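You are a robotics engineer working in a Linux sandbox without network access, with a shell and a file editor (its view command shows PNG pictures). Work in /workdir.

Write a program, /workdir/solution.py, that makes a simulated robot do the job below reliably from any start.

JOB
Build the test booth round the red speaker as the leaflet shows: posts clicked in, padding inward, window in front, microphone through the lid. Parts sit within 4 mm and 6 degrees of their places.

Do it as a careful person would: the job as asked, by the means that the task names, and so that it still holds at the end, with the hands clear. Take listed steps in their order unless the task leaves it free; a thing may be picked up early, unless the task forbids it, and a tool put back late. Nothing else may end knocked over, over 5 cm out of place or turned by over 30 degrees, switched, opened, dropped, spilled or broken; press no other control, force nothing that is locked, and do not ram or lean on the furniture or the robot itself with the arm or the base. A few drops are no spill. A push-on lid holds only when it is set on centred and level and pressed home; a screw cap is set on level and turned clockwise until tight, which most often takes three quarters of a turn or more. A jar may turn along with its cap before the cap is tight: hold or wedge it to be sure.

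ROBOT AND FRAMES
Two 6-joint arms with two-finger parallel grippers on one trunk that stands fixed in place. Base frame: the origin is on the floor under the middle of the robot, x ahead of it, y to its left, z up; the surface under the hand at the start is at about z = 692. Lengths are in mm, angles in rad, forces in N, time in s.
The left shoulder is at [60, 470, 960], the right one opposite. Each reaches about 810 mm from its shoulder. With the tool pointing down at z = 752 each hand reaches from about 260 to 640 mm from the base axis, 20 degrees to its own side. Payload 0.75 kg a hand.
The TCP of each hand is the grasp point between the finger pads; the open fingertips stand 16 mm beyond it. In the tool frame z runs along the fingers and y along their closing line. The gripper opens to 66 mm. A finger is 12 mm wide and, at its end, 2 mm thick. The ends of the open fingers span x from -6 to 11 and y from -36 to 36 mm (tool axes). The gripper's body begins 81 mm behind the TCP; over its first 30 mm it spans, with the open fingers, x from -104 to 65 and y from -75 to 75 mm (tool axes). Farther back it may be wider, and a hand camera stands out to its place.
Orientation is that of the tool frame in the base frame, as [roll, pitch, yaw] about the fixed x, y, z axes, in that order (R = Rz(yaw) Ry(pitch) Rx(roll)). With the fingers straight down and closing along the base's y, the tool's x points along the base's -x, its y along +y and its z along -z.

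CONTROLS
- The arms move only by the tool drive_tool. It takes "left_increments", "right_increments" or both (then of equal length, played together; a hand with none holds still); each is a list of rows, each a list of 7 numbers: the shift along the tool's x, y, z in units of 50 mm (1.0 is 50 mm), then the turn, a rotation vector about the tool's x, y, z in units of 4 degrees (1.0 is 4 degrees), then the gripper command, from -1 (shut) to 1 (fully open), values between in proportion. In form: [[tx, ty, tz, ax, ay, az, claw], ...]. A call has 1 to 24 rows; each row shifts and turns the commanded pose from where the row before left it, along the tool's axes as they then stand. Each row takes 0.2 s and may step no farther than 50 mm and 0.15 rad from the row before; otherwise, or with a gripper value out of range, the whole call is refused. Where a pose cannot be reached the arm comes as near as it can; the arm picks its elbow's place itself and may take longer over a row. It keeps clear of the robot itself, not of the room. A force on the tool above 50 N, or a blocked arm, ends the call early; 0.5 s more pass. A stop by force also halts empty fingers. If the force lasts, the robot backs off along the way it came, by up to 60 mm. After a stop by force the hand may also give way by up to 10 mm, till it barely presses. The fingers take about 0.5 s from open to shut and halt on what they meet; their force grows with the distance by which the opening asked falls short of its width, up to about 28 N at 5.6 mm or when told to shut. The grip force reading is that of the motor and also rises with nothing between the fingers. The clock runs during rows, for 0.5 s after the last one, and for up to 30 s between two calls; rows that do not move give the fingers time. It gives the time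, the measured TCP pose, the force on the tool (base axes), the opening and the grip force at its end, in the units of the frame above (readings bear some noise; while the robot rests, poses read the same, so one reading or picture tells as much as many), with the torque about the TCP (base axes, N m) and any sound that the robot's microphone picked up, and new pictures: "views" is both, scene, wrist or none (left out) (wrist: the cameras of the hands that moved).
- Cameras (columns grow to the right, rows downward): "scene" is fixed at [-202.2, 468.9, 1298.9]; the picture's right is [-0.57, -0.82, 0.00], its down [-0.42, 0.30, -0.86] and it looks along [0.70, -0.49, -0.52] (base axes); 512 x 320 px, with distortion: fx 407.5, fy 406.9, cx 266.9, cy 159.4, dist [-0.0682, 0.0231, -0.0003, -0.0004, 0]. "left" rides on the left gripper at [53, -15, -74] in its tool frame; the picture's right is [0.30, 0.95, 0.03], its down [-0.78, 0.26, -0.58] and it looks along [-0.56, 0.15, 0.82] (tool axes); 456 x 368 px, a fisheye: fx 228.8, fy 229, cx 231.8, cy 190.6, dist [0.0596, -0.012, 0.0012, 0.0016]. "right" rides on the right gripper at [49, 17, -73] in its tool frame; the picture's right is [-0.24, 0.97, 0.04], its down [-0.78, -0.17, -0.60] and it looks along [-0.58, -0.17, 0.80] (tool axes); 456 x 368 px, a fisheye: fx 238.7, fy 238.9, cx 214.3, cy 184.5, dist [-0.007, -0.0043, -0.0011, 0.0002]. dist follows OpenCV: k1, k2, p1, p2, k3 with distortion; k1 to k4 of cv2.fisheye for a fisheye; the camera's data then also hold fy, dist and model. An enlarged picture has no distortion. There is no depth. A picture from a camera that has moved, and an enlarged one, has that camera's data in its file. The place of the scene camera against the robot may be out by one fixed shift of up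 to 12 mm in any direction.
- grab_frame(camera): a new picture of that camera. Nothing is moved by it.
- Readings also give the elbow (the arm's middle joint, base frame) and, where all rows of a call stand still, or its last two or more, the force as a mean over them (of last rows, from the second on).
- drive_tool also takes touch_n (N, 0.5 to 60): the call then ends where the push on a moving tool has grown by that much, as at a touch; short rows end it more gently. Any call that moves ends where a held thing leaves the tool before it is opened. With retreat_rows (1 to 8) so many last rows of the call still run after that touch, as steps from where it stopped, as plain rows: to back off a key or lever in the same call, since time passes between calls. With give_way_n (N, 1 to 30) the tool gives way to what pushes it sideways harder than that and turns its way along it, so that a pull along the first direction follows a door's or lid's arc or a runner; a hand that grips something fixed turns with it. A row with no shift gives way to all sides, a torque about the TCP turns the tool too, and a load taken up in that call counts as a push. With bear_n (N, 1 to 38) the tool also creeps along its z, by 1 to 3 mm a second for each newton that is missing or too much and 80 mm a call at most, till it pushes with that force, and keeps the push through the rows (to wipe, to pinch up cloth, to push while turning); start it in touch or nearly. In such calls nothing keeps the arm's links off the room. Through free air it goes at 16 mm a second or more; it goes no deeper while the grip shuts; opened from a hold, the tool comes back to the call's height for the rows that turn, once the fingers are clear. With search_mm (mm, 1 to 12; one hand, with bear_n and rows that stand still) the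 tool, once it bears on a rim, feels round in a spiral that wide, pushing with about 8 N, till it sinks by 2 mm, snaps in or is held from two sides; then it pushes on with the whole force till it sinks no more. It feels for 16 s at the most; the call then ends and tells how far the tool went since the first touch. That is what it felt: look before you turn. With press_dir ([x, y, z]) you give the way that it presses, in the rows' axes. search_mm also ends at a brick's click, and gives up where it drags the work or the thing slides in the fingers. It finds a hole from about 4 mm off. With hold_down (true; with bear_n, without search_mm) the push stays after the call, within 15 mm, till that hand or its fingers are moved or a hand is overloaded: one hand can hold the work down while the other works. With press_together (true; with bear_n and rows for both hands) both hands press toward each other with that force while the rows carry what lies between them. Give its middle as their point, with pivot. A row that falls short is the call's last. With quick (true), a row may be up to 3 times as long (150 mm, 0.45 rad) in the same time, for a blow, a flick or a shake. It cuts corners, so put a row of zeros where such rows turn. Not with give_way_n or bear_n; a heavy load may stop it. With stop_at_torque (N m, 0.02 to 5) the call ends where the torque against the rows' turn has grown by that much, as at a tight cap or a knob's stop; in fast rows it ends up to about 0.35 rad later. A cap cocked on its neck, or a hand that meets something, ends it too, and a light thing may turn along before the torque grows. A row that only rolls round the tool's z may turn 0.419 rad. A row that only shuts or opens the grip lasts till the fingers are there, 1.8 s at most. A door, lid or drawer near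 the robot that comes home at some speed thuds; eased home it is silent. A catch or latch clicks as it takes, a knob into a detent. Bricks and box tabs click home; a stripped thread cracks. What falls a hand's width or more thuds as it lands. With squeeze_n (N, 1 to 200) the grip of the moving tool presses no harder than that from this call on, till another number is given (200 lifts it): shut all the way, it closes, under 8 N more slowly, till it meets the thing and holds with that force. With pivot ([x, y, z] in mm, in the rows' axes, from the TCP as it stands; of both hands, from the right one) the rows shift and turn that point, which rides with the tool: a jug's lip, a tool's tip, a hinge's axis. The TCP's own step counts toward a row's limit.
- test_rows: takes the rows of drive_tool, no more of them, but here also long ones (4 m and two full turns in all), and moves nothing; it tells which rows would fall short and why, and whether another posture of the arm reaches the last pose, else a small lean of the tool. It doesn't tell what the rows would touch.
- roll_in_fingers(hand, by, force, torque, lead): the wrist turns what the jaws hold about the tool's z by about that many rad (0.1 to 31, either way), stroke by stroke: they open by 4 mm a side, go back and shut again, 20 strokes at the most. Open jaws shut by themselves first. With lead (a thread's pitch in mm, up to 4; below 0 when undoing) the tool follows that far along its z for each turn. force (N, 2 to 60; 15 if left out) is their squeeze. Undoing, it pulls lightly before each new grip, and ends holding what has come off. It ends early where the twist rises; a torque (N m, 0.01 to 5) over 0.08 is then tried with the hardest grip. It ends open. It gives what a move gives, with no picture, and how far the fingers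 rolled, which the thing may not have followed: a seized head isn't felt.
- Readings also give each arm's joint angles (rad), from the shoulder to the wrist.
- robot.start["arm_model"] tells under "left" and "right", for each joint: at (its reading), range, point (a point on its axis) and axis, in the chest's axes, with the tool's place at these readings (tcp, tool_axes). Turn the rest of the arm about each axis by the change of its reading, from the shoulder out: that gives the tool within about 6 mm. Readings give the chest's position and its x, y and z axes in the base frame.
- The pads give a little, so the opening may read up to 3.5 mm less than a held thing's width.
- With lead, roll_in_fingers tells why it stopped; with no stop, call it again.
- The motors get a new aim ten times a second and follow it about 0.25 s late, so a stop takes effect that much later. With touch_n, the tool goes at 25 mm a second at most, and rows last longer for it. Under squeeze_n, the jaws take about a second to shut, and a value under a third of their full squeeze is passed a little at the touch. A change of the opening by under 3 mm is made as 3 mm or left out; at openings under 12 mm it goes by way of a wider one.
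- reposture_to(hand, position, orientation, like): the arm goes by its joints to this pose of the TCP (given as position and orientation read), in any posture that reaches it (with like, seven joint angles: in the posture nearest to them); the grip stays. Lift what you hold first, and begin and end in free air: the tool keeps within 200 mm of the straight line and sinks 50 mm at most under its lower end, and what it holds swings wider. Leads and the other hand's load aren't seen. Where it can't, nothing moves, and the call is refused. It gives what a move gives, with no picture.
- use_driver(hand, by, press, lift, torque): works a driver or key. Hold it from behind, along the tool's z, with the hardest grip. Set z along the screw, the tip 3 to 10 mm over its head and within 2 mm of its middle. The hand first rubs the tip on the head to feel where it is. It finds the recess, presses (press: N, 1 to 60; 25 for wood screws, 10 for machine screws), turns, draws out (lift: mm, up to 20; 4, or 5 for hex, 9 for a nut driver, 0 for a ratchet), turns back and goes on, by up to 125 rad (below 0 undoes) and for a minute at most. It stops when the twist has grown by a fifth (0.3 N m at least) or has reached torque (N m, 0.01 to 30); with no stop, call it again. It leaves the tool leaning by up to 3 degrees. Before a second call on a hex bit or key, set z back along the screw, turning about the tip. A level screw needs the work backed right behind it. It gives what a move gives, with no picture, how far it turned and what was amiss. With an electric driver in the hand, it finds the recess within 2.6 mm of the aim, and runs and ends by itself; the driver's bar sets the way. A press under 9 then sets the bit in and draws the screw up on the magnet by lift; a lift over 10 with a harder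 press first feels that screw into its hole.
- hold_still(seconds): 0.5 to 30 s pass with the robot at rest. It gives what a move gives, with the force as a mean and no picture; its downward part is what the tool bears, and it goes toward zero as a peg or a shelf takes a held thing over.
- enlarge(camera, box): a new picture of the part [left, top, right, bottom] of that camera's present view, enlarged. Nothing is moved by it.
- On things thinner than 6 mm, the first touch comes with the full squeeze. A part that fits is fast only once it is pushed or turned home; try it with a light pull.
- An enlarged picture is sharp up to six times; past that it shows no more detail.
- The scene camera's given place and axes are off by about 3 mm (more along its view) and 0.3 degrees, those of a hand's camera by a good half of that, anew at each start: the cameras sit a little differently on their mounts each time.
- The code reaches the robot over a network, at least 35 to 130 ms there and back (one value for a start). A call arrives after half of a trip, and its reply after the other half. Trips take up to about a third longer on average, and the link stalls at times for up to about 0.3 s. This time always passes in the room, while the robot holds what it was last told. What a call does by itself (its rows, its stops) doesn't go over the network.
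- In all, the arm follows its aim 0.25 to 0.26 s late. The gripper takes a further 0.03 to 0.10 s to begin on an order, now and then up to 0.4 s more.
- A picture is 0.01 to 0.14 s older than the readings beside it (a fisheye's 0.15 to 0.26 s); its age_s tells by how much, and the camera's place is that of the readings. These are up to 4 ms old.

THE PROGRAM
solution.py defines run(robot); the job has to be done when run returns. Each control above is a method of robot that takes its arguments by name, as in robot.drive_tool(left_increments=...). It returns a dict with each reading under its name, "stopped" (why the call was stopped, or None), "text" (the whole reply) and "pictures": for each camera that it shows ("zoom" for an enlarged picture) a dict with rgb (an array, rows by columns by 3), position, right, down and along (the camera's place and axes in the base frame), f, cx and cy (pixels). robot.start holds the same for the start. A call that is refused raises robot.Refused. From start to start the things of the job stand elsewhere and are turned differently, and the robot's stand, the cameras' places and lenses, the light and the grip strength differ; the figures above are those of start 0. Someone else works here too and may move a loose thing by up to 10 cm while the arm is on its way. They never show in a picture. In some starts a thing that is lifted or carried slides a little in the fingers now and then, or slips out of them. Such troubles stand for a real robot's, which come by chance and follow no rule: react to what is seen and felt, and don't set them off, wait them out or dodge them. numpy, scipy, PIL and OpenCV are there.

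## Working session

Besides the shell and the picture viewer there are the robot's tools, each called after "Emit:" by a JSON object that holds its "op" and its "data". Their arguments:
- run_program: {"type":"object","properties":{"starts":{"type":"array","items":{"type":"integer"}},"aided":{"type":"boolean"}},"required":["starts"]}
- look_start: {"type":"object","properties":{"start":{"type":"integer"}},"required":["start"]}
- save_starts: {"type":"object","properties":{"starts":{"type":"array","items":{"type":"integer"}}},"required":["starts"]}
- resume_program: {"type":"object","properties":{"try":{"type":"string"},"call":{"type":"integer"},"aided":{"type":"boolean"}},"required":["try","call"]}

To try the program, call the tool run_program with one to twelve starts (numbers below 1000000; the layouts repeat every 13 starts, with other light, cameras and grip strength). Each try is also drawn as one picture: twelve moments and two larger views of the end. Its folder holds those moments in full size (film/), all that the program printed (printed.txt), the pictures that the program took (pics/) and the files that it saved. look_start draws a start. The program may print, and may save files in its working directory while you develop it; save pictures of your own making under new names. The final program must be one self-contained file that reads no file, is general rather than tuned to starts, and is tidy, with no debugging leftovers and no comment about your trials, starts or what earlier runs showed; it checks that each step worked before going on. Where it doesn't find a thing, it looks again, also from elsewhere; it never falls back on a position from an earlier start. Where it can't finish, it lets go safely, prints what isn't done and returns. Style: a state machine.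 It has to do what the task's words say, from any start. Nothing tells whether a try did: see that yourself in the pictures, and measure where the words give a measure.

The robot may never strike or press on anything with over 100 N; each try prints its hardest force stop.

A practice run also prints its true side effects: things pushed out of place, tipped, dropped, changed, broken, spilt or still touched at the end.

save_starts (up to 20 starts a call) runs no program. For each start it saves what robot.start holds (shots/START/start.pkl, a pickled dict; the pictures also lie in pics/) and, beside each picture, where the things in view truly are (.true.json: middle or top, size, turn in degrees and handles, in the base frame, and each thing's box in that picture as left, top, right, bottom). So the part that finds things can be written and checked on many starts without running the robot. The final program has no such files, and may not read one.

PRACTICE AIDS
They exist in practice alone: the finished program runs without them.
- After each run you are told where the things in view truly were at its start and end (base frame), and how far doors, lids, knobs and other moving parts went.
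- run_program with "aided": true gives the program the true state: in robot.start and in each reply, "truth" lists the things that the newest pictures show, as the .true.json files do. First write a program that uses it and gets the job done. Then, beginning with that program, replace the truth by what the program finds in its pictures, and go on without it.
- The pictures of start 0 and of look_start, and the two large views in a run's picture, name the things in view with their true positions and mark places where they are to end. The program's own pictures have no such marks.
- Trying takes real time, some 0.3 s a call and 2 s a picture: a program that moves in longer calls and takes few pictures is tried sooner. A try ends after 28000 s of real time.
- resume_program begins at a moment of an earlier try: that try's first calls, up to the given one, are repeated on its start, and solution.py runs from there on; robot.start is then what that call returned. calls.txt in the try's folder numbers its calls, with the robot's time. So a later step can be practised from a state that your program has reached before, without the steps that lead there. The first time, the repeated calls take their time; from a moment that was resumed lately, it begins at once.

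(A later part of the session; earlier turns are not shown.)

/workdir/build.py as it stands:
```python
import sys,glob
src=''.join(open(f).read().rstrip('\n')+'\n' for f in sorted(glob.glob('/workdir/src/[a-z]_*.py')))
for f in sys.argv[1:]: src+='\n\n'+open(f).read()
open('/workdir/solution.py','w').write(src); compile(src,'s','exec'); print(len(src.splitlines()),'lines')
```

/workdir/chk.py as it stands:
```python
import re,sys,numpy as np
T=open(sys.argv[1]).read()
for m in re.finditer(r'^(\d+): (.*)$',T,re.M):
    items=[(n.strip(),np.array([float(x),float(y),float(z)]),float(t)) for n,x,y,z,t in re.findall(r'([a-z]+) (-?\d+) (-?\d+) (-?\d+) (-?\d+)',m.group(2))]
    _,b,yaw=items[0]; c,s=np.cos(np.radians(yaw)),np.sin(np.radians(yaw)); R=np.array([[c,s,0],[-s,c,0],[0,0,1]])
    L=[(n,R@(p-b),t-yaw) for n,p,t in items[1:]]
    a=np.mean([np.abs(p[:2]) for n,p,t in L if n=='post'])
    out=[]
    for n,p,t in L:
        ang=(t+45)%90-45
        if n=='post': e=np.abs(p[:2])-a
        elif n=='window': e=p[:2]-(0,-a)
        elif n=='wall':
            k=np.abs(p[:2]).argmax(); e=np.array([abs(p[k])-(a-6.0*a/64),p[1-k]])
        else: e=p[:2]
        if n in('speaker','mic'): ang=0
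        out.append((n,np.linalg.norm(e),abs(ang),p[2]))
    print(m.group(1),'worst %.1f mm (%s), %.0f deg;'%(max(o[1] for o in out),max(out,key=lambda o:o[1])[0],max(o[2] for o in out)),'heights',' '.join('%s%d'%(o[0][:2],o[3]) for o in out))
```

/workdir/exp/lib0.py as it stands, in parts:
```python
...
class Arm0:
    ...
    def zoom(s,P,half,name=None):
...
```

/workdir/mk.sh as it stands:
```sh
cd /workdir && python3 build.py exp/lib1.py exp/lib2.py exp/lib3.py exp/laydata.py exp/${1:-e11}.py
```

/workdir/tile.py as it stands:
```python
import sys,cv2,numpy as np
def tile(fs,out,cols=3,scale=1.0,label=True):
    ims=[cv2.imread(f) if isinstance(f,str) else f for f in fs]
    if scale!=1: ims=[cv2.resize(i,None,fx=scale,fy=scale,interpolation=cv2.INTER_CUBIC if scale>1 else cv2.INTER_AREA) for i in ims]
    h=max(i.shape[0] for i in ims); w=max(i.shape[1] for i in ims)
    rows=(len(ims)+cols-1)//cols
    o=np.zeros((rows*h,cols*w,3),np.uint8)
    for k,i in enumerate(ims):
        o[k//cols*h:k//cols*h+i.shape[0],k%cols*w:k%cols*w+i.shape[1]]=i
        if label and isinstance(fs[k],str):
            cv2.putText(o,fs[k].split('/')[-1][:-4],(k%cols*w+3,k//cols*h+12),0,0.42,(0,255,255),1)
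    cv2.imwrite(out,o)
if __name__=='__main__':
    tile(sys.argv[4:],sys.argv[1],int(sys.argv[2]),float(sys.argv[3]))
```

View /workdir/v/a.png

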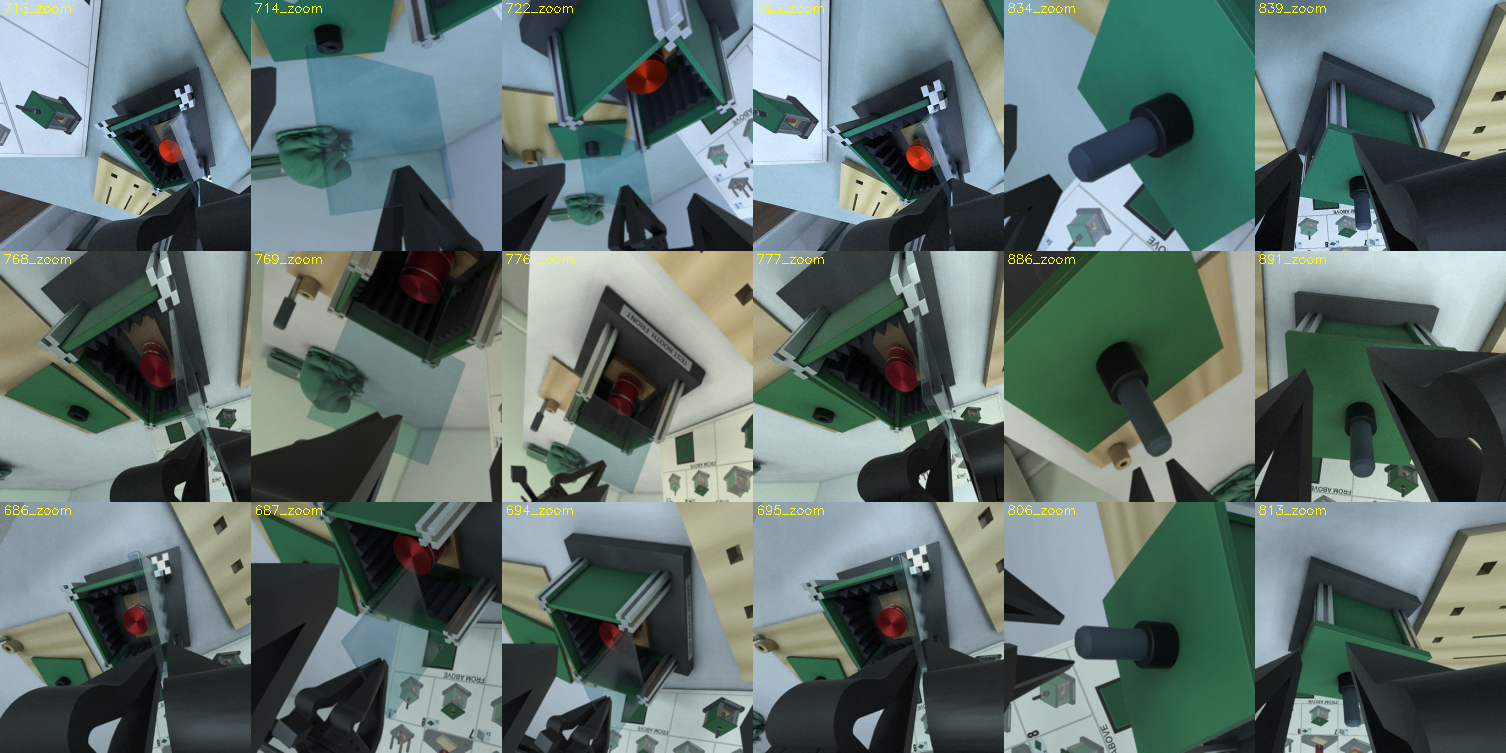

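Emit:
{"op": "run_program", "data": {"starts": [1000,2001,3002,4003,5007,6010,7013,8017,9030,10011,11031,12004]}}

```text
start 1000: the program ran to its end; ended at 1111 s after 807 calls; force stops 0; side effects: none; picture: runs/027_start1000/film.png
truly, at the start (base frame, mm): booth base middle [523.0, -202.0, 785.0], turned 88.0 degrees; sample block middle [373.0, -534.0, 788.0], turned -83.0 degrees; red speaker middle [348.0, -442.0, 804.0], turned 166.0 degrees; clear window middle [399.0, 140.0, 826.0], turned 88.0 degrees; padded wall middle [457.0, 138.0, 826.0], turned -92.0 degrees; padded wall middle [523.0, 137.0, 826.0], turned -92.0 degrees; padded wall middle [589.0, 135.0, 826.0], turned -92.0 degrees; booth lid middle [516.0, -529.0, 798.0], turned 177.0 degrees; measuring microphone middle [358.0, -624.0, 828.0], turned 103.0 degrees; corner post middle [395.0, 15.0, 843.0], turned 88.0 degrees; corner post middle [461.0, 13.0, 843.0], turned 88.0 degrees; corner post middle [527.0, 11.0, 843.0], turned -177.0 degrees; corner post middle [593.0, 9.0, 843.0], turned 84.0 degrees; wall rack middle [497.0, 87.0, 786.0], turned -92.0 degrees
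truly, at the end (base frame, mm): booth base middle [523.0, -202.0, 785.0], turned 88.0 degrees; sample block middle [524.0, -201.0, 799.0], turned 88.0 degrees; red speaker middle [523.0, -202.0, 831.0], turned 68.0 degrees; clear window middle [590.0, -204.0, 846.0], turned 88.0 degrees; padded wall middle [521.0, -262.0, 846.0], turned 178.0 degrees; padded wall middle [526.0, -142.0, 846.0], turned -2.0 degrees; padded wall middle [464.0, -199.0, 846.0], turned 88.0 degrees; booth lid middle [522.0, -202.0, 909.0], turned -2.0 degrees; measuring microphone middle [523.0, -202.0, 928.0], turned -145.0 degrees; corner post middle [455.0, -266.0, 841.0], turned 88.0 degrees; corner post middle [587.0, -270.0, 841.0], turned -2.0 degrees; corner post middle [591.0, -138.0, 841.0], turned 88.0 degrees; corner post middle [459.0, -134.0, 841.0], turned -2.0 degrees; lid board middle [454.0, -537.0, 790.0], turned -92.0 degrees
Setback: the fingers missed the padded wall
The booth is built.

start 2001: the program ran to its end; ended at 1125 s after 774 calls; force stops 0; side effects: none; picture: runs/027_start2001/film.png
truly, at the start (base frame, mm): booth base middle [523.0, -202.0, 785.0], turned 88.0 degrees; sample block middle [373.0, -534.0, 788.0], turned -83.0 degrees; red speaker middle [348.0, -442.0, 804.0], turned 166.0 degrees; clear window middle [399.0, 140.0, 826.0], turned 88.0 degrees; padded wall middle [457.0, 138.0, 826.0], turned -92.0 degrees; padded wall middle [523.0, 137.0, 826.0], turned -92.0 degrees; padded wall middle [589.0, 135.0, 826.0], turned -92.0 degrees; booth lid middle [516.0, -529.0, 798.0], turned 177.0 degrees; measuring microphone middle [358.0, -624.0, 828.0], turned 103.0 degrees; corner post middle [395.0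, 15.0, 843.0], turned 88.0 degrees; corner post middle [461.0, 13.0, 843.0], turned 88.0 degrees; corner post middle [527.0, 11.0, 843.0], turned -177.0 degrees; corner post middle [593.0, 9.0, 843.0], turned 84.0 degrees; wall rack middle [497.0, 87.0, 786.0], turned -92.0 degrees
truly, at the end (base frame, mm): booth base middle [523.0, -202.0, 785.0], turned 88.0 degrees; sample block middle [524.0, -201.0, 799.0], turned 88.0 degrees; red speaker middle [524.0, -203.0, 831.0], turned 143.0 degrees; clear window middle [590.0, -204.0, 846.0], turned 88.0 degrees; padded wall middle [521.0, -262.0, 846.0], turned 178.0 degrees; padded wall middle [526.0, -142.0, 846.0], turned -2.0 degrees; padded wall middle [463.0, -199.0, 846.0], turned 88.0 degrees; booth lid middle [523.0, -202.0, 909.0], turned -92.0 degrees; measuring microphone middle [523.0, -202.0, 928.0], turned -146.0 degrees; corner post middle [455.0, -266.0, 841.0], turned 88.0 degrees; corner post middle [587.0, -270.0, 841.0], turned -2.0 degrees; corner post middle [592.0, -138.0, 841.0], turned 88.0 degrees; corner post middle [459.0, -134.0, 841.0], turned 88.0 degrees; lid board middle [455.0, -537.0, 790.0], turned -92.0 degrees
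Setback: the fingers missed the padded wall
The booth is built.

start 3002: the program ran to its end; ended at 1012 s after 725 calls; force stops 0; side effects: none; picture: runs/027_start3002/film.png
truly, at the start (base frame, mm): booth base middle [523.0, -202.0, 785.0], turned 88.0 degrees; sample block middle [373.0, -534.0, 788.0], turned -83.0 degrees; red speaker middle [348.0, -442.0, 804.0], turned 166.0 degrees; clear window middle [399.0, 140.0, 826.0], turned 88.0 degrees; padded wall middle [457.0, 138.0, 826.0], turned -92.0 degrees; padded wall middle [523.0, 137.0, 826.0], turned -92.0 degrees; padded wall middle [589.0, 135.0, 826.0], turned -92.0 degrees; booth lid middle [516.0, -529.0, 798.0], turned 177.0 degrees; measuring microphone middle [359.0, -624.0, 828.0], turned 103.0 degrees; corner post middle [395.0, 15.0, 843.0], turned 88.0 degrees; corner post middle [461.0, 13.0, 843.0], turned 88.0 degrees; corner post middle [527.0, 11.0, 843.0], turned -177.0 degrees; corner post middle [593.0, 10.0, 843.0], turned 84.0 degrees; wall rack middle [497.0, 87.0, 786.0], turned -92.0 degrees
truly, at the end (base frame, mm): booth base middle [523.0, -202.0, 785.0], turned 88.0 degrees; clear window middle [590.0, -204.0, 846.0], turned 88.0 degrees; padded wall middle [521.0, -262.0, 846.0], turned 178.0 degrees; padded wall middle [526.0, -142.0, 846.0], turned -2.0 degrees; padded wall middle [464.0, -199.0, 846.0], turned 88.0 degrees; booth lid middle [523.0, -201.0, 909.0], turned 88.0 degrees; measuring microphone middle [523.0, -201.0, 928.0], turned -145.0 degrees; corner post middle [460.0, -133.0, 841.0], turned -2.0 degrees; corner post middle [587.0, -270.0, 841.0], turned -2.0 degrees; corner post middle [592.0, -138.0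, 841.0], turned 88.0 degrees; corner post middle [455.0, -266.0, 841.0], turned 88.0 degrees; lid board middle [455.0, -536.0, 790.0], turned -92.0 degrees
The booth is built.

start 4003: the program ran to its end; ended at 1036 s after 748 calls; force stops 0; side effects: none; picture: runs/027_start4003/film.png
truly, at the start (base frame, mm): booth base middle [523.0, -202.0, 785.0], turned 88.0 degrees; sample block middle [373.0, -534.0, 788.0], turned -83.0 degrees; red speaker middle [348.0, -442.0, 804.0], turned 166.0 degrees; clear window middle [399.0, 140.0, 826.0], turned 88.0 degrees; padded wall middle [457.0, 138.0, 826.0], turned -92.0 degrees; padded wall middle [523.0, 137.0, 826.0], turned -92.0 degrees; padded wall middle [589.0, 135.0, 826.0], turned -92.0 degrees; booth lid middle [516.0, -529.0, 798.0], turned 177.0 degrees; measuring microphone middle [358.0, -624.0, 828.0], turned 103.0 degrees; corner post middle [395.0, 15.0, 843.0], turned 88.0 degrees; corner post middle [461.0, 13.0, 843.0], turned 88.0 degrees; corner post middle [527.0, 11.0, 843.0], turned -177.0 degrees; corner post middle [593.0, 9.0, 843.0], turned 84.0 degrees; wall rack middle [497.0, 87.0, 786.0], turned -92.0 degrees
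truly, at the end (base frame, mm): booth base middle [523.0, -202.0, 785.0], turned 88.0 degrees; clear window middle [590.0, -203.0, 846.0], turned 88.0 degrees; padded wall middle [522.0, -262.0, 846.0], turned 178.0 degrees; padded wall middle [526.0, -142.0, 846.0], turned -2.0 degrees; padded wall middle [464.0, -199.0, 846.0], turned 88.0 degrees; booth lid middle [524.0, -201.0, 909.0], turned 88.0 degrees; measuring microphone middle [525.0, -201.0, 928.0], turned -144.0 degrees; corner post middle [455.0, -266.0, 841.0], turned 88.0 degrees; corner post middle [587.0, -270.0, 841.0], turned -2.0 degrees; corner post middle [460.0, -134.0, 841.0], turned 88.0 degrees; corner post middle [592.0, -138.0, 841.0], turned 88.0 degrees; lid board middle [455.0, -537.0, 790.0], turned -92.0 degrees
Setback: the sample block slipped
Setback: the left arm was stopped: stopped (right hand): the held thing left the tool; the commanded pose is now the measured one
The booth is built.

start 5007: the program ran to its end; ended at 1141 s after 775 calls; force stops 0; side effects: none; picture: runs/027_start5007/film.png
truly, at the start (base frame, mm): booth base middle [494.0, -63.0, 717.0], turned 12.0 degrees; sample block middle [438.0, -337.0, 719.0], turned -71.0 degrees; red speaker middle [428.0, -237.0, 735.0], turned 76.0 degrees; clear window middle [376.0, 260.0, 756.0], turned 97.0 degrees; padded wall middle [429.0, 267.0, 756.0], turned -83.0 degrees; padded wall middle [490.0, 274.0, 756.0], turned -83.0 degrees; padded wall middle [550.0, 282.0, 756.0], turned -83.0 degrees; booth lid middle [585.0, -298.0, 729.0], turned 104.0 degrees; measuring microphone middle [442.0, -414.0, 758.0], turned 76.0 degrees; corner post middle [390.0, 145.0, 772.0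], turned 97.0 degrees; corner post middle [451.0, 153.0, 772.0], turned -180.0 degrees; corner post middle [511.0, 160.0, 772.0], turned 98.0 degrees; corner post middle [572.0, 168.0, 772.0], turned 97.0 degrees; wall rack middle [473.0, 226.0, 717.0], turned -83.0 degrees; lid board middle [530.0, -302.0, 722.0], turned -78.0 degrees
truly, at the end (base frame, mm): booth base middle [472.0, -74.0, 717.0], turned 2.0 degrees; sample block middle [473.0, -74.0, 731.0], turned 2.0 degrees; red speaker middle [472.0, -73.0, 760.0], turned 148.0 degrees; clear window middle [474.0, -135.0, 775.0], turned 2.0 degrees; padded wall middle [417.0, -76.0, 775.0], turned 92.0 degrees; padded wall middle [527.0, -71.0, 775.0], turned -88.0 degrees; padded wall middle [470.0, -19.0, 775.0], turned 2.0 degrees; booth lid middle [472.0, -74.0, 835.0], turned 92.0 degrees; measuring microphone middle [472.0, -73.0, 853.0], turned 29.0 degrees; corner post middle [535.0, -133.0, 770.0], turned 92.0 degrees; corner post middle [409.0, -15.0, 770.0], turned -178.0 degrees; corner post middle [413.0, -137.0, 770.0], turned 91.0 degrees; corner post middle [531.0, -11.0, 770.0], turned 92.0 degrees
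The booth is built.

start 6010: the program ran to its end; ended at 972 s after 704 calls; force stops 0; side effects: none; picture: runs/027_start6010/film.png
truly, at the start (base frame, mm): booth base middle [421.0, -214.0, 755.0], turned -7.0 degrees; sample block middle [393.0, -476.0, 758.0], turned -115.0 degrees; red speaker middle [405.0, -379.0, 775.0], turned 132.0 degrees; clear window middle [339.0, 114.0, 797.0], turned 97.0 degrees; padded wall middle [398.0, 122.0, 797.0], turned -83.0 degrees; padded wall middle [465.0, 130.0, 797.0], turned -83.0 degrees; padded wall middle [532.0, 139.0, 797.0], turned -83.0 degrees; booth lid middle [561.0, -496.0, 768.0], turned 141.0 degrees; measuring microphone middle [409.0, -559.0, 799.0], turned 33.0 degrees; corner post middle [355.0, -12.0, 814.0], turned 104.0 degrees; corner post middle [422.0, -4.0, 814.0], turned 97.0 degrees; corner post middle [489.0, 5.0, 814.0], turned 97.0 degrees; corner post middle [556.0, 13.0, 814.0], turned -85.0 degrees; wall rack middle [447.0, 77.0, 756.0], turned -83.0 degrees; lid board middle [496.0, -481.0, 760.0], turned -98.0 degrees; test booth leaflet middle [775.0, -117.0, 872.0], turned -81.0 degrees
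truly, at the end (base frame, mm): booth base middle [421.0, -214.0, 755.0], turned -7.0 degrees; sample block middle [420.0, -214.0, 770.0], turned 173.0 degrees; red speaker middle [421.0, -214.0, 802.0], turned -142.0 degrees; clear window middle [413.0, -281.0, 818.0], turned -7.0 degrees; padded wall middle [481.0, -221.0, 818.0], turned -97.0 degrees; padded wall middle [360.0, -206.0, 818.0], turned 83.0 degrees; padded wall middle [429.0, -154.0, 818.0], turned -7.0 degrees; booth lid middle [420.0, -214.0, 882.0], turned -97.0 degrees; measuring microphone middle [420.0, -214.0, 901.0], turned -69.0 degrees; corner post middle [345.0, -273.0, 812.0], turned 173.0 degrees; corner post middle [479.0, -290.0, 812.0], turned 83.0 degrees; corner post middle [496.0, -156.0, 812.0], turned 83.0 degrees; corner post middle [362.0, -139.0, 812.0], turned 173.0 degrees; lid board middle [494.0, -481.0, 760.0], turned -99.0 degrees
The booth is built.

start 7013: the program ran to its end; ended at 1061 s after 748 calls; force stops 0; side effects: none; picture: runs/027_start7013/film.png
truly, at the start (base frame, mm): booth base middle [467.0, -157.0, 820.0], turned 18.0 degrees; sample block middle [431.0, -391.0, 823.0], turned 100.0 degrees; red speaker middle [437.0, -310.0, 841.0], turned -27.0 degrees; clear window middle [365.0, 113.0, 865.0], turned 110.0 degrees; padded wall middle [414.0, 131.0, 864.0], turned -70.0 degrees; padded wall middle [470.0, 151.0, 864.0], turned -70.0 degrees; padded wall middle [526.0, 171.0, 864.0], turned -70.0 degrees; booth lid middle [565.0, -381.0, 834.0], turned -173.0 degrees; measuring microphone middle [430.0, -458.0, 867.0], turned -68.0 degrees; corner post middle [403.0, 8.0, 882.0], turned 20.0 degrees; corner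 post middle [458.0, 28.0, 882.0], turned 110.0 degrees; corner post middle [514.0, 48.0, 882.0], turned 110.0 degrees; corner post middle [570.0, 68.0, 882.0], turned 110.0 degrees; wall rack middle [464.0, 101.0, 821.0], turned -70.0 degrees; lid board middle [515.0, -380.0, 826.0], turned -80.0 degrees
truly, at the end (base frame, mm): booth base middle [467.0, -157.0, 820.0], turned 18.0 degrees; sample block middle [468.0, -156.0, 836.0], turned -162.0 degrees; red speaker middle [467.0, -157.0, 870.0], turned 48.0 degrees; clear window middle [486.0, -214.0, 886.0], turned 18.0 degrees; padded wall middle [416.0, -173.0, 886.0], turned 108.0 degrees; padded wall middle [519.0, -141.0, 886.0], turned -72.0 degrees; padded wall middle [451.0, -106.0, 886.0], turned 18.0 degrees; booth lid middle [467.0, -157.0, 954.0], turned -72.0 degrees; measuring microphone middle [468.0, -157.0, 975.0], turned -115.0 degrees; corner post middle [429.0, -232.0, 881.0], turned 108.0 degrees; corner post middle [505.0, -82.0, 881.0], turned 108.0 degrees; corner post middle [542.0, -195.0, 881.0], turned -162.0 degrees; corner post middle [393.0, -119.0, 881.0], turned 108.0 degrees; lid board middle [516.0, -379.0, 826.0], turned -80.0 degrees
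The booth is built.

start 8017: the program ran to its end; ended at 994 s after 678 calls; force stops 0; side effects: none; picture: runs/027_start8017/film.png
truly, at the start (base frame, mm): booth base middle [428.0, -227.0, 730.0], turned 170.0 degrees; sample block middle [385.0, -501.0, 733.0], turned -97.0 degrees; red speaker middle [392.0, -418.0, 748.0], turned -160.0 degrees; clear window middle [272.0, 34.0, 769.0], turned 105.0 degrees; padded wall middle [324.0, 48.0, 768.0], turned -75.0 degrees; padded wall middle [383.0, 64.0, 768.0], turned -75.0 degrees; padded wall middle [443.0, 80.0, 768.0], turned -75.0 degrees; booth lid middle [510.0, -537.0, 742.0], turned -22.0 degrees; measuring microphone middle [345.0, -594.0, 770.0], turned 153.0 degrees; corner post middle [302.0, -78.0, 784.0], turned 105.0 degrees; corner post middle [361.0, -62.0, 784.0], turned 105.0 degrees; corner post middle [421.0, -46.0, 784.0], turned -163.0 degrees; corner post middle [480.0, -30.0, 784.0], turned 21.0 degrees; wall rack middle [374.0, 13.0, 731.0], turned -75.0 degrees; lid board middle [471.0, -520.0, 735.0], turned -99.0 degrees; test booth leaflet middle [674.0, -184.0, 840.0], turned -82.0 degrees
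truly, at the end (base frame, mm): booth base middle [428.0, -227.0, 730.0], turned 170.0 degrees; sample block middle [429.0, -226.0, 744.0], turned -10.0 degrees; red speaker middle [429.0, -227.0, 773.0], turned 146.0 degrees; clear window middle [439.0, -166.0, 787.0], turned 170.0 degrees; padded wall middle [419.0, -282.0, 787.0], turned 170.0 degrees; padded wall middle [373.0, -218.0, 787.0], turned 80.0 degrees; padded wall middle [483.0, -236.0, 787.0], turned -100.0 degrees; booth lid middle [428.0, -227.0, 846.0], turned -100.0 degrees; measuring microphone middle [428.0, -227.0, 864.0], turned -54.0 degrees; corner post middle [379.0, -156.0, 782.0], turned 170.0 degrees; corner post middle [478.0, -298.0, 782.0], turned -10.0 degrees; corner post middle [357.0, -276.0, 782.0], turned -100.0 degrees; corner post middle [500.0, -178.0, 782.0], turned -10.0 degrees; lid board middle [471.0, -520.0, 735.0], turned -99.0 degrees
The booth is built.

start 9030: the program ran to its end; ended at 945 s after 676 calls; force stops 0; side effects: none; picture: runs/027_start9030/film.png
truly, at the start (base frame, mm): booth base middle [323.0, 27.0, 701.0], turned 106.0 degrees; sample block middle [297.0, -234.0, 704.0], turned 98.0 degrees; red speaker middle [287.0, -159.0, 719.0], turned -108.0 degrees; clear window middle [254.0, 291.0, 740.0], turned 99.0 degrees; padded wall middle [305.0, 299.0, 740.0], turned -81.0 degrees; padded wall middle [363.0, 308.0, 740.0], turned -81.0 degrees; padded wall middle [421.0, 317.0, 740.0], turned -81.0 degrees; booth lid middle [426.0, -200.0, 713.0], turned 7.0 degrees; measuring microphone middle [330.0, -313.0, 742.0], turned 7.0 degrees; corner post middle [271.0, 181.0, 756.0], turned -169.0 degrees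; corner post middle [329.0, 190.0, 756.0], turned 98.0 degrees; corner post middle [387.0, 199.0, 756.0], turned 99.0 degrees; corner post middle [445.0, 208.0, 756.0], turned -177.0 degrees; wall rack middle [348.0, 261.0, 702.0], turned -81.0 degrees; lid board middle [381.0, -227.0, 706.0], turned -82.0 degrees; test booth leaflet middle [611.0, 66.0, 810.0], turned -82.0 degrees
truly, at the end (base frame, mm): booth base middle [323.0, 27.0, 701.0], turned 106.0 degrees; clear window middle [379.0, 42.0, 760.0], turned 106.0 degrees; padded wall middle [308.0, 78.0, 760.0], turned 16.0 degrees; padded wall middle [272.0, 13.0, 760.0], turned 106.0 degrees; padded wall middle [337.0, -24.0, 760.0], turned -164.0 degrees; booth lid middle [323.0, 28.0, 819.0], turned -74.0 degrees; measuring microphone middle [324.0, 29.0, 838.0], turned -9.0 degrees; corner post middle [250.0, 68.0, 755.0], turned 106.0 degrees; corner post middle [363.0, 100.0, 755.0], turned -74.0 degrees; corner post middle [283.0, -45.0, 755.0], turned 16.0 degrees; corner post middle [396.0, -13.0, 755.0], turned -74.0 degrees
The booth is built.

start 10011: the program ran to its end; ended at 1022 s after 738 calls; force stops 0; side effects: none; picture: runs/027_start10011/film.png
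truly, at the start (base frame, mm): booth base middle [413.0, -289.0, 722.0], turned -42.0 degrees; sample block middle [222.0, -485.0, 724.0], turned 82.0 degrees; red speaker middle [245.0, -400.0, 740.0], turned -152.0 degrees; clear window middle [376.0, 39.0, 760.0], turned 80.0 degrees; padded wall middle [429.0, 30.0, 760.0], turned -100.0 degrees; padded wall middle [489.0, 19.0, 760.0], turned -100.0 degrees; padded wall middle [549.0, 9.0, 760.0], turned -100.0 degrees; booth lid middle [341.0, -538.0, 734.0], turned 88.0 degrees; measuring microphone middle [221.0, -559.0, 762.0], turned 124.0 degrees; corner post middle [357.0, -74.0, 776.0], turned 80.0 degrees; corner post middle [417.0, -85.0, 776.0], turned 80.0 degrees; corner post middle [476.0, -95.0, 776.0], turned 80.0 degrees; corner post middle [536.0, -105.0, 776.0], turned 80.0 degrees; wall rack middle [459.0, -22.0, 722.0], turned -100.0 degrees; test booth leaflet middle [657.0, -331.0, 832.0], turned -102.0 degrees; lid board middle [304.0, -513.0, 727.0], turned -106.0 degrees
truly, at the end (base frame, mm): booth base middle [413.0, -289.0, 722.0], turned -42.0 degrees; sample block middle [413.0, -289.0, 735.0], turned 138.0 degrees; red speaker middle [412.0, -289.0, 764.0], turned -169.0 degrees; clear window middle [371.0, -334.0, 779.0], turned 138.0 degrees; padded wall middle [372.0, -253.0, 779.0], turned 48.0 degrees; padded wall middle [454.0, -326.0, 779.0], turned -132.0 degrees; padded wall middle [449.0, -248.0, 779.0], turned -42.0 degrees; booth lid middle [413.0, -289.0, 837.0], turned 47.0 degrees; measuring microphone middle [413.0, -289.0, 855.0], turned 77.0 degrees; corner post middle [408.0, -204.0, 774.0], turned -42.0 degrees; corner post middle [417.0, -375.0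, 774.0], turned -131.0 degrees; corner post middle [498.0, -285.0, 774.0], turned 48.0 degrees; corner post middle [327.0, -294.0, 774.0], turned 138.0 degrees; lid board middle [304.0, -513.0, 727.0], turned -106.0 degrees
Setback: the sample block is not in its place
The booth is built.

start 11031: the program ran to its end; ended at 1083 s after 805 calls; force stops 0; side effects: none; picture: runs/027_start11031/film.png
truly, at the start (base frame, mm): booth base middle [561.0, -121.0, 801.0], turned -162.0 degrees; sample block middle [448.0, -473.0, 804.0], turned -114.0 degrees; red speaker middle [473.0, -394.0, 821.0], turned -87.0 degrees; clear window middle [373.0, 150.0, 844.0], turned 104.0 degrees; padded wall middle [430.0, 164.0, 844.0], turned -76.0 degrees; padded wall middle [495.0, 180.0, 844.0], turned -76.0 degrees; padded wall middle [559.0, 196.0, 844.0], turned -76.0 degrees; booth lid middle [597.0, -509.0, 814.0], turned -102.0 degrees; measuring microphone middle [441.0, -545.0, 846.0], turned -54.0 degrees; corner post middle [403.0, 28.0, 862.0], turned -75.0 degrees; corner post middle [468.0, 44.0, 862.0], turned -170.0 degrees; corner post middle [532.0, 60.0, 862.0], turned -169.0 degrees; corner post middle [596.0, 76.0, 862.0], turned 104.0 degrees; wall rack middle [483.0, 125.0, 802.0], turned -76.0 degrees
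truly, at the end (base frame, mm): booth base middle [523.0, -117.0, 801.0], turned 179.0 degrees; clear window middle [525.0, -50.0, 866.0], turned -1.0 degrees; padded wall middle [583.0, -116.0, 866.0], turned -91.0 degrees; padded wall middle [523.0, -177.0, 866.0], turned 180.0 degrees; padded wall middle [464.0, -116.0, 866.0], turned 89.0 degrees; booth lid middle [523.0, -116.0, 932.0], turned -1.0 degrees; measuring microphone middle [523.0, -117.0, 952.0], turned 55.0 degrees; corner post middle [589.0, -184.0, 860.0], turned -91.0 degrees; corner post middle [590.0, -51.0, 860.0], turned 180.0 degrees; corner post middle [456.0, -183.0, 860.0], turned 180.0 degrees; corner post middle [458.0, -50.0, 860.0], turned 90.0 degrees; lid board middle [541.0, -495.0, 807.0], turned -100.0 degrees
The booth is built.

start 12004: the program ran to its end; ended at 1162 s after 819 calls; force stops 0; side effects: none; picture: runs/027_start12004/film.png
truly, at the start (base frame, mm): booth base middle [523.0, -84.0, 789.0], turned -177.0 degrees; sample block middle [393.0, -340.0, 792.0], turned -100.0 degrees; red speaker middle [404.0, -264.0, 809.0], turned -39.0 degrees; clear window middle [457.0, 235.0, 832.0], turned 81.0 degrees; padded wall middle [510.0, 226.0, 831.0], turned -99.0 degrees; padded wall middle [570.0, 216.0, 831.0], turned -99.0 degrees; padded wall middle [630.0, 206.0, 831.0], turned -99.0 degrees; booth lid middle [509.0, -366.0, 802.0], turned 88.0 degrees; measuring microphone middle [346.0, -428.0, 833.0], turned -127.0 degrees; corner post middle [438.0, 121.0, 849.0], turned 81.0 degrees; corner post middle [498.0, 111.0, 849.0], turned 81.0 degrees; corner post middle [558.0, 101.0, 849.0], turned 81.0 degrees; corner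 post middle [618.0, 91.0, 849.0], turned 173.0 degrees; wall rack middle [540.0, 174.0, 790.0], turned -99.0 degrees; lid board middle [464.0, -353.0, 795.0], turned -98.0 degrees
truly, at the end (base frame, mm): booth base middle [500.0, -118.0, 789.0], turned -174.0 degrees; sample block middle [500.0, -117.0, 804.0], turned 6.0 degrees; red speaker middle [500.0, -115.0, 836.0], turned -106.0 degrees; clear window middle [494.0, -57.0, 852.0], turned 6.0 degrees; padded wall middle [554.0, -112.0, 852.0], turned -84.0 degrees; padded wall middle [506.0, -172.0, 852.0], turned -174.0 degrees; padded wall middle [445.0, -123.0, 852.0], turned 96.0 degrees; booth lid middle [500.0, -117.0, 917.0], turned 6.0 degrees; measuring microphone middle [500.0, -118.0, 937.0], turned -170.0 degrees; corner post middle [567.0, -173.0, 847.0], turned 96.0 degrees; corner post middle [445.0, -184.0, 847.0], turned 96.0 degrees; corner post middle [555.0, -51.0, 847.0], turned 5.0 degrees; corner post middle [433.0, -63.0, 847.0], turned 95.0 degrees; lid board middle [464.0, -352.0, 795.0], turned -98.0 degrees
The booth is built.
```

```bash
cd /workdir && cat > v/r027.txt <<'EOF'
1000: base 523 -202 785 88; block 524 -201 799 88; speaker 523 -202 831 68; window 590 -204 846 88; wall 521 -262 846 178; wall 526 -142 846 -2; wall 464 -199 846 88; lid 522 -202 909 -2; mic 523 -202 928 -145; post 455 -266 841 88; post 587 -270 841 -2; post 591 -138 841 88; post 459 -134 841 -2
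2001: base 523 -202 785 88; block 524 -201 799 88; speaker 524 -203 831 143; window 590 -204 846 88; wall 521 -262 846 178; wall 526 -142 846 -2; wall 463 -199 846 88; lid 523 -202 909 -92; mic 523 -202 928 -146; post 455 -266 841 88; post 587 -270 841 -2; post 592 -138 841 88; post 459 -134 841 88
3002: base 523 -202 785 88; window 590 -204 846 88; wall 521 -262 846 178; wall 526 -142 846 -2; wall 464 -199 846 88; lid 523 -201 909 88; mic 523 -201 928 -145; post 460 -133 841 -2; post 587 -270 841 -2; post 592 -138 841 88; post 455 -266 841 88
4003: base 523 -202 785 88; window 590 -203 846 88; wall 522 -262 846 178; wall 526 -142 846 -2; wall 464 -199 846 88; lid 524 -201 909 88; mic 525 -201 928 -144; post 455 -266 841 88; post 587 -270 841 -2; post 460 -134 841 88; post 592 -138 841 88
5007: base 472 -74 717 2; block 473 -74 731 2; speaker 472 -73 760 148; window 474 -135 775 2; wall 417 -76 775 92; wall 527 -71 775 -88; wall 470 -19 775 2; lid 472 -74 835 92; mic 472 -73 853 29; post 535 -133 770 92; post 409 -15 770 -178; post 413 -137 770 91; post 531 -11 770 92
6010: base 421 -214 755 -7; block 420 -214 770 173; speaker 421 -214 802 -142; window 413 -281 818 -7; wall 481 -221 818 -97; wall 360 -206 818 83; wall 429 -154 818 -7; lid 420 -214 882 -97; mic 420 -214 901 -69; post 345 -273 812 173; post 479 -290 812 83; post 496 -156 812 83; post 362 -139 812 173
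7013: base 467 -157 820 18; block 468 -156 836 -162; speaker 467 -157 870 48; window 486 -214 886 18; wall 416 -173 886 108; wall 519 -141 886 -72; wall 451 -106 886 18; lid 467 -157 954 -72; mic 468 -157 975 -115; post 429 -232 881 108; post 505 -82 881 108; post 542 -195 881 -162; post 393 -119 881 108
8017: base 428 -227 730 170; block 429 -226 744 -10; speaker 429 -227 773 146; window 439 -166 787 170; wall 419 -282 787 170; wall 373 -218 787 80; wall 483 -236 787 -100; lid 428 -227 846 -100; mic 428 -227 864 -54; post 379 -156 782 170; post 478 -298 782 -10; post 357 -276 782 -100; post 500 -178 782 -10
9030: base 323 27 701 106; window 379 42 760 106; wall 308 78 760 16; wall 272 13 760 106; wall 337 -24 760 -164; lid 323 28 819 -74; mic 324 29 838 -9; post 250 68 755 106; post 363 100 755 -74; post 283 -45 755 16; post 396 -13 755 -74
10011: base 413 -289 722 -42; block 413 -289 735 138; speaker 412 -289 764 -169; window 371 -334 779 138; wall 372 -253 779 48; wall 454 -326 779 -132; wall 449 -248 779 -42; lid 413 -289 837 47; mic 413 -289 855 77; post 408 -204 774 -42; post 417 -375 774 -131; post 498 -285 774 48; post 327 -294 774 138
11031: base 523 -117 801 179; window 525 -50 866 -1; wall 583 -116 866 -91; wall 523 -177 866 180; wall 464 -116 866 89; lid 523 -116 932 -1; mic 523 -117 952 55; post 589 -184 860 -91; post 590 -51 860 180; post 456 -183 860 180; post 458 -50 860 90
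12004: base 500 -118 789 -174; block 500 -117 804 6; speaker 500 -115 836 -106; window 494 -57 852 6; wall 554 -112 852 -84; wall 506 -172 852 -174; wall 445 -123 852 96; lid 500 -117 917 6; mic 500 -118 937 -170; post 567 -173 847 96; post 445 -184 847 96; post 555 -51 847 5; post 433 -63 847 95
EOF
python3 chk.py v/r027.txt; python3 - <<'EOF'
import glob
from tile import tile
fs=[]
for s in (3002,4003,9030,11031):
    a=sorted(glob.glob(f'runs/027_start{s}/pics/*zoom.png'))
    fs+=[a[-k] for k in (38,37,36,35,34,33,1)]
tile(fs,'v/a.png',7,0.48)
EOF
```

```text
1000 worst 1.4 mm (block), 0 deg; heights bl14 sp46 wi61 wa61 wa61 wa61 li124 mi143 po56 po56 po56 po56
2001 worst 1.4 mm (block), 0 deg; heights bl14 sp46 wi61 wa61 wa61 wa61 li124 mi143 po56 po56 po56 po56
3002 worst 1.3 mm (wall), 0 deg; heights wi61 wa61 wa61 wa61 li124 mi143 po56 po56 po56 po56
4003 worst 2.2 mm (mic), 0 deg; heights wi61 wa61 wa61 wa61 li124 mi143 po56 po56 po56 po56
5007 worst 1.1 mm (wall), 1 deg; heights bl14 sp43 wi58 wa58 wa58 wa58 li118 mi136 po53 po53 po53 po53
6010 worst 1.1 mm (post), 0 deg; heights bl15 sp47 wi63 wa63 wa63 wa63 li127 mi146 po57 po57 po57 po57
7013 worst 1.4 mm (block), 0 deg; heights bl16 sp50 wi66 wa66 wa66 wa66 li134 mi155 po61 po61 po61 po61
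8017 worst 1.4 mm (block), 0 deg; heights bl14 sp43 wi57 wa57 wa57 wa57 li116 mi134 po52 po52 po52 po52
9030 worst 2.2 mm (mic), 0 deg; heights wi59 wa59 wa59 wa59 li118 mi137 po54 po54 po54 po54
10011 worst 1.5 mm (window), 1 deg; heights bl13 sp42 wi57 wa57 wa57 wa57 li115 mi133 po52 po52 po52 po52
11031 worst 2.1 mm (wall), 1 deg; heights wi65 wa65 wa65 wa65 li131 mi151 po59 po59 po59 po59
12004 worst 3.0 mm (speaker), 1 deg; heights bl15 sp47 wi63 wa63 wa63 wa63 li128 mi148 po58 po58 po58 po58
```

View /workdir/v/a.png

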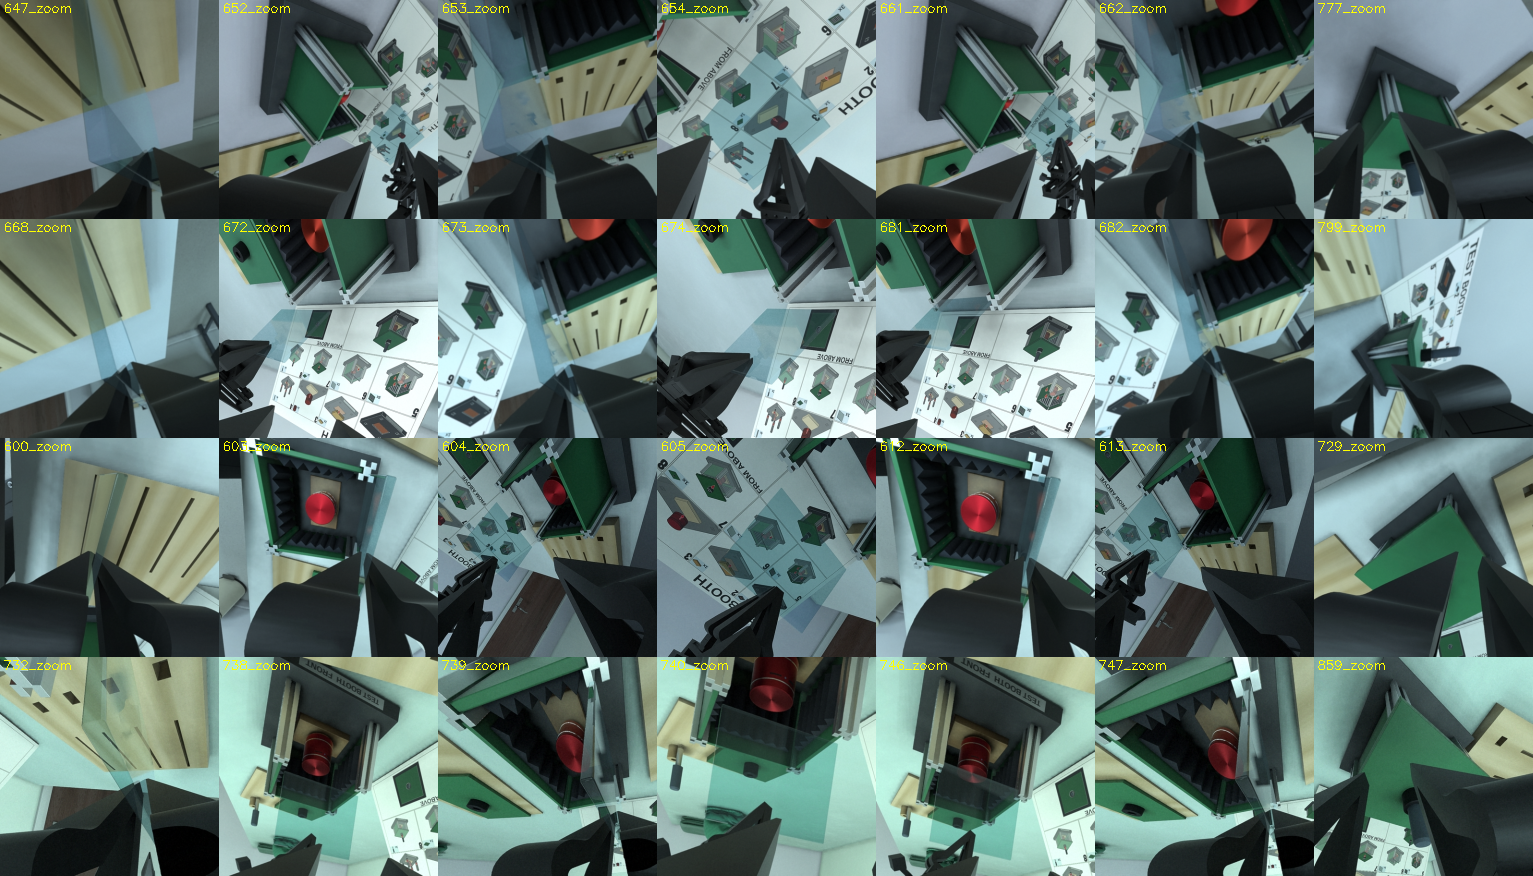

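```bash
cd /workdir && python3 - <<'EOF'
import glob
from tile import tile
fs=[]
for s in (3002,4003):
    a=sorted(glob.glob(f'runs/027_start{s}/pics/*zoom.png'))
    fs+=[a[-k] for k in (100,96,92,88,84,80,76)]
tile(fs,'v/a.png',7,0.48)
EOF
sh mk.sh; cat sm.py | head -30
```

```text
2643 lines
import sys,glob,re
for d in sorted(glob.glob('/workdir/runs/%03d_start%s'%(int(sys.argv[1]),sys.argv[2] if len(sys.argv)>2 else '*'))):
    out=[]; st=int(d.split('start')[1]); pk=0; ho=-1
    for l in open(d+'/dbg.txt'):
        l=re.sub(r' +',' ',l.strip()).replace('[ ','[')
        if l.startswith('== shift'): out.append(l[3:])
        elif l.startswith('now'): out[-1]+=' '+l[:30]
        elif l.startswith('=='):
            m=re.match(r'== (.*?) \[.*call (\d+) \S+ (.*) \[',l); pk=0
            out.append(m[1].split()[-1][:3]+'#'+m[2]+' '+re.sub(r'@\[(\S+)\. (\S+)\.\]',r'@\2',m[3]))
        elif re.match(r'peck .*[\])] 4 \[',l): pk+=1
        elif l.startswith('final'): out[-1]+=(' x%d'%pk if pk>1 else '')+' e%.1f/%.0f'%tuple(map(float,re.findall(r'[\d.]+',l)[:2]))
        elif 'HELD' in l and ' ok ' in l and abs(float(re.search(r'\[(.*?)\]',l)[1].split()[2]))>3: out[-1]+=' slid'+re.search(r'\[(.*?)\]',l)[1].split()[2]
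        elif l.startswith('SETBACK'): out.append('!!'+l[8:60]+' '+l.split()[-1]*(len(l)>60)+(' x%d'%pk if pk>1 else ''))
        elif l.startswith('tamp'): out[-1]+=' t'+l.split()[1]+l.split()[-1][0]
        elif 'heard snap stopped None' in l: out[-1]+=' *'
        elif l.startswith('REFUSED'): out.append('REF') if out[-1:]!=['REF'] else 0
        elif 'heard' in l and not re.search('heard (snap|click) stopped None',l): out.append('?'+l[:70])
        elif 'Error' in l: out.append('EXC '+l)
    print(st,'L%d:'%(st%13),' | '.join(out)[:1300])
```

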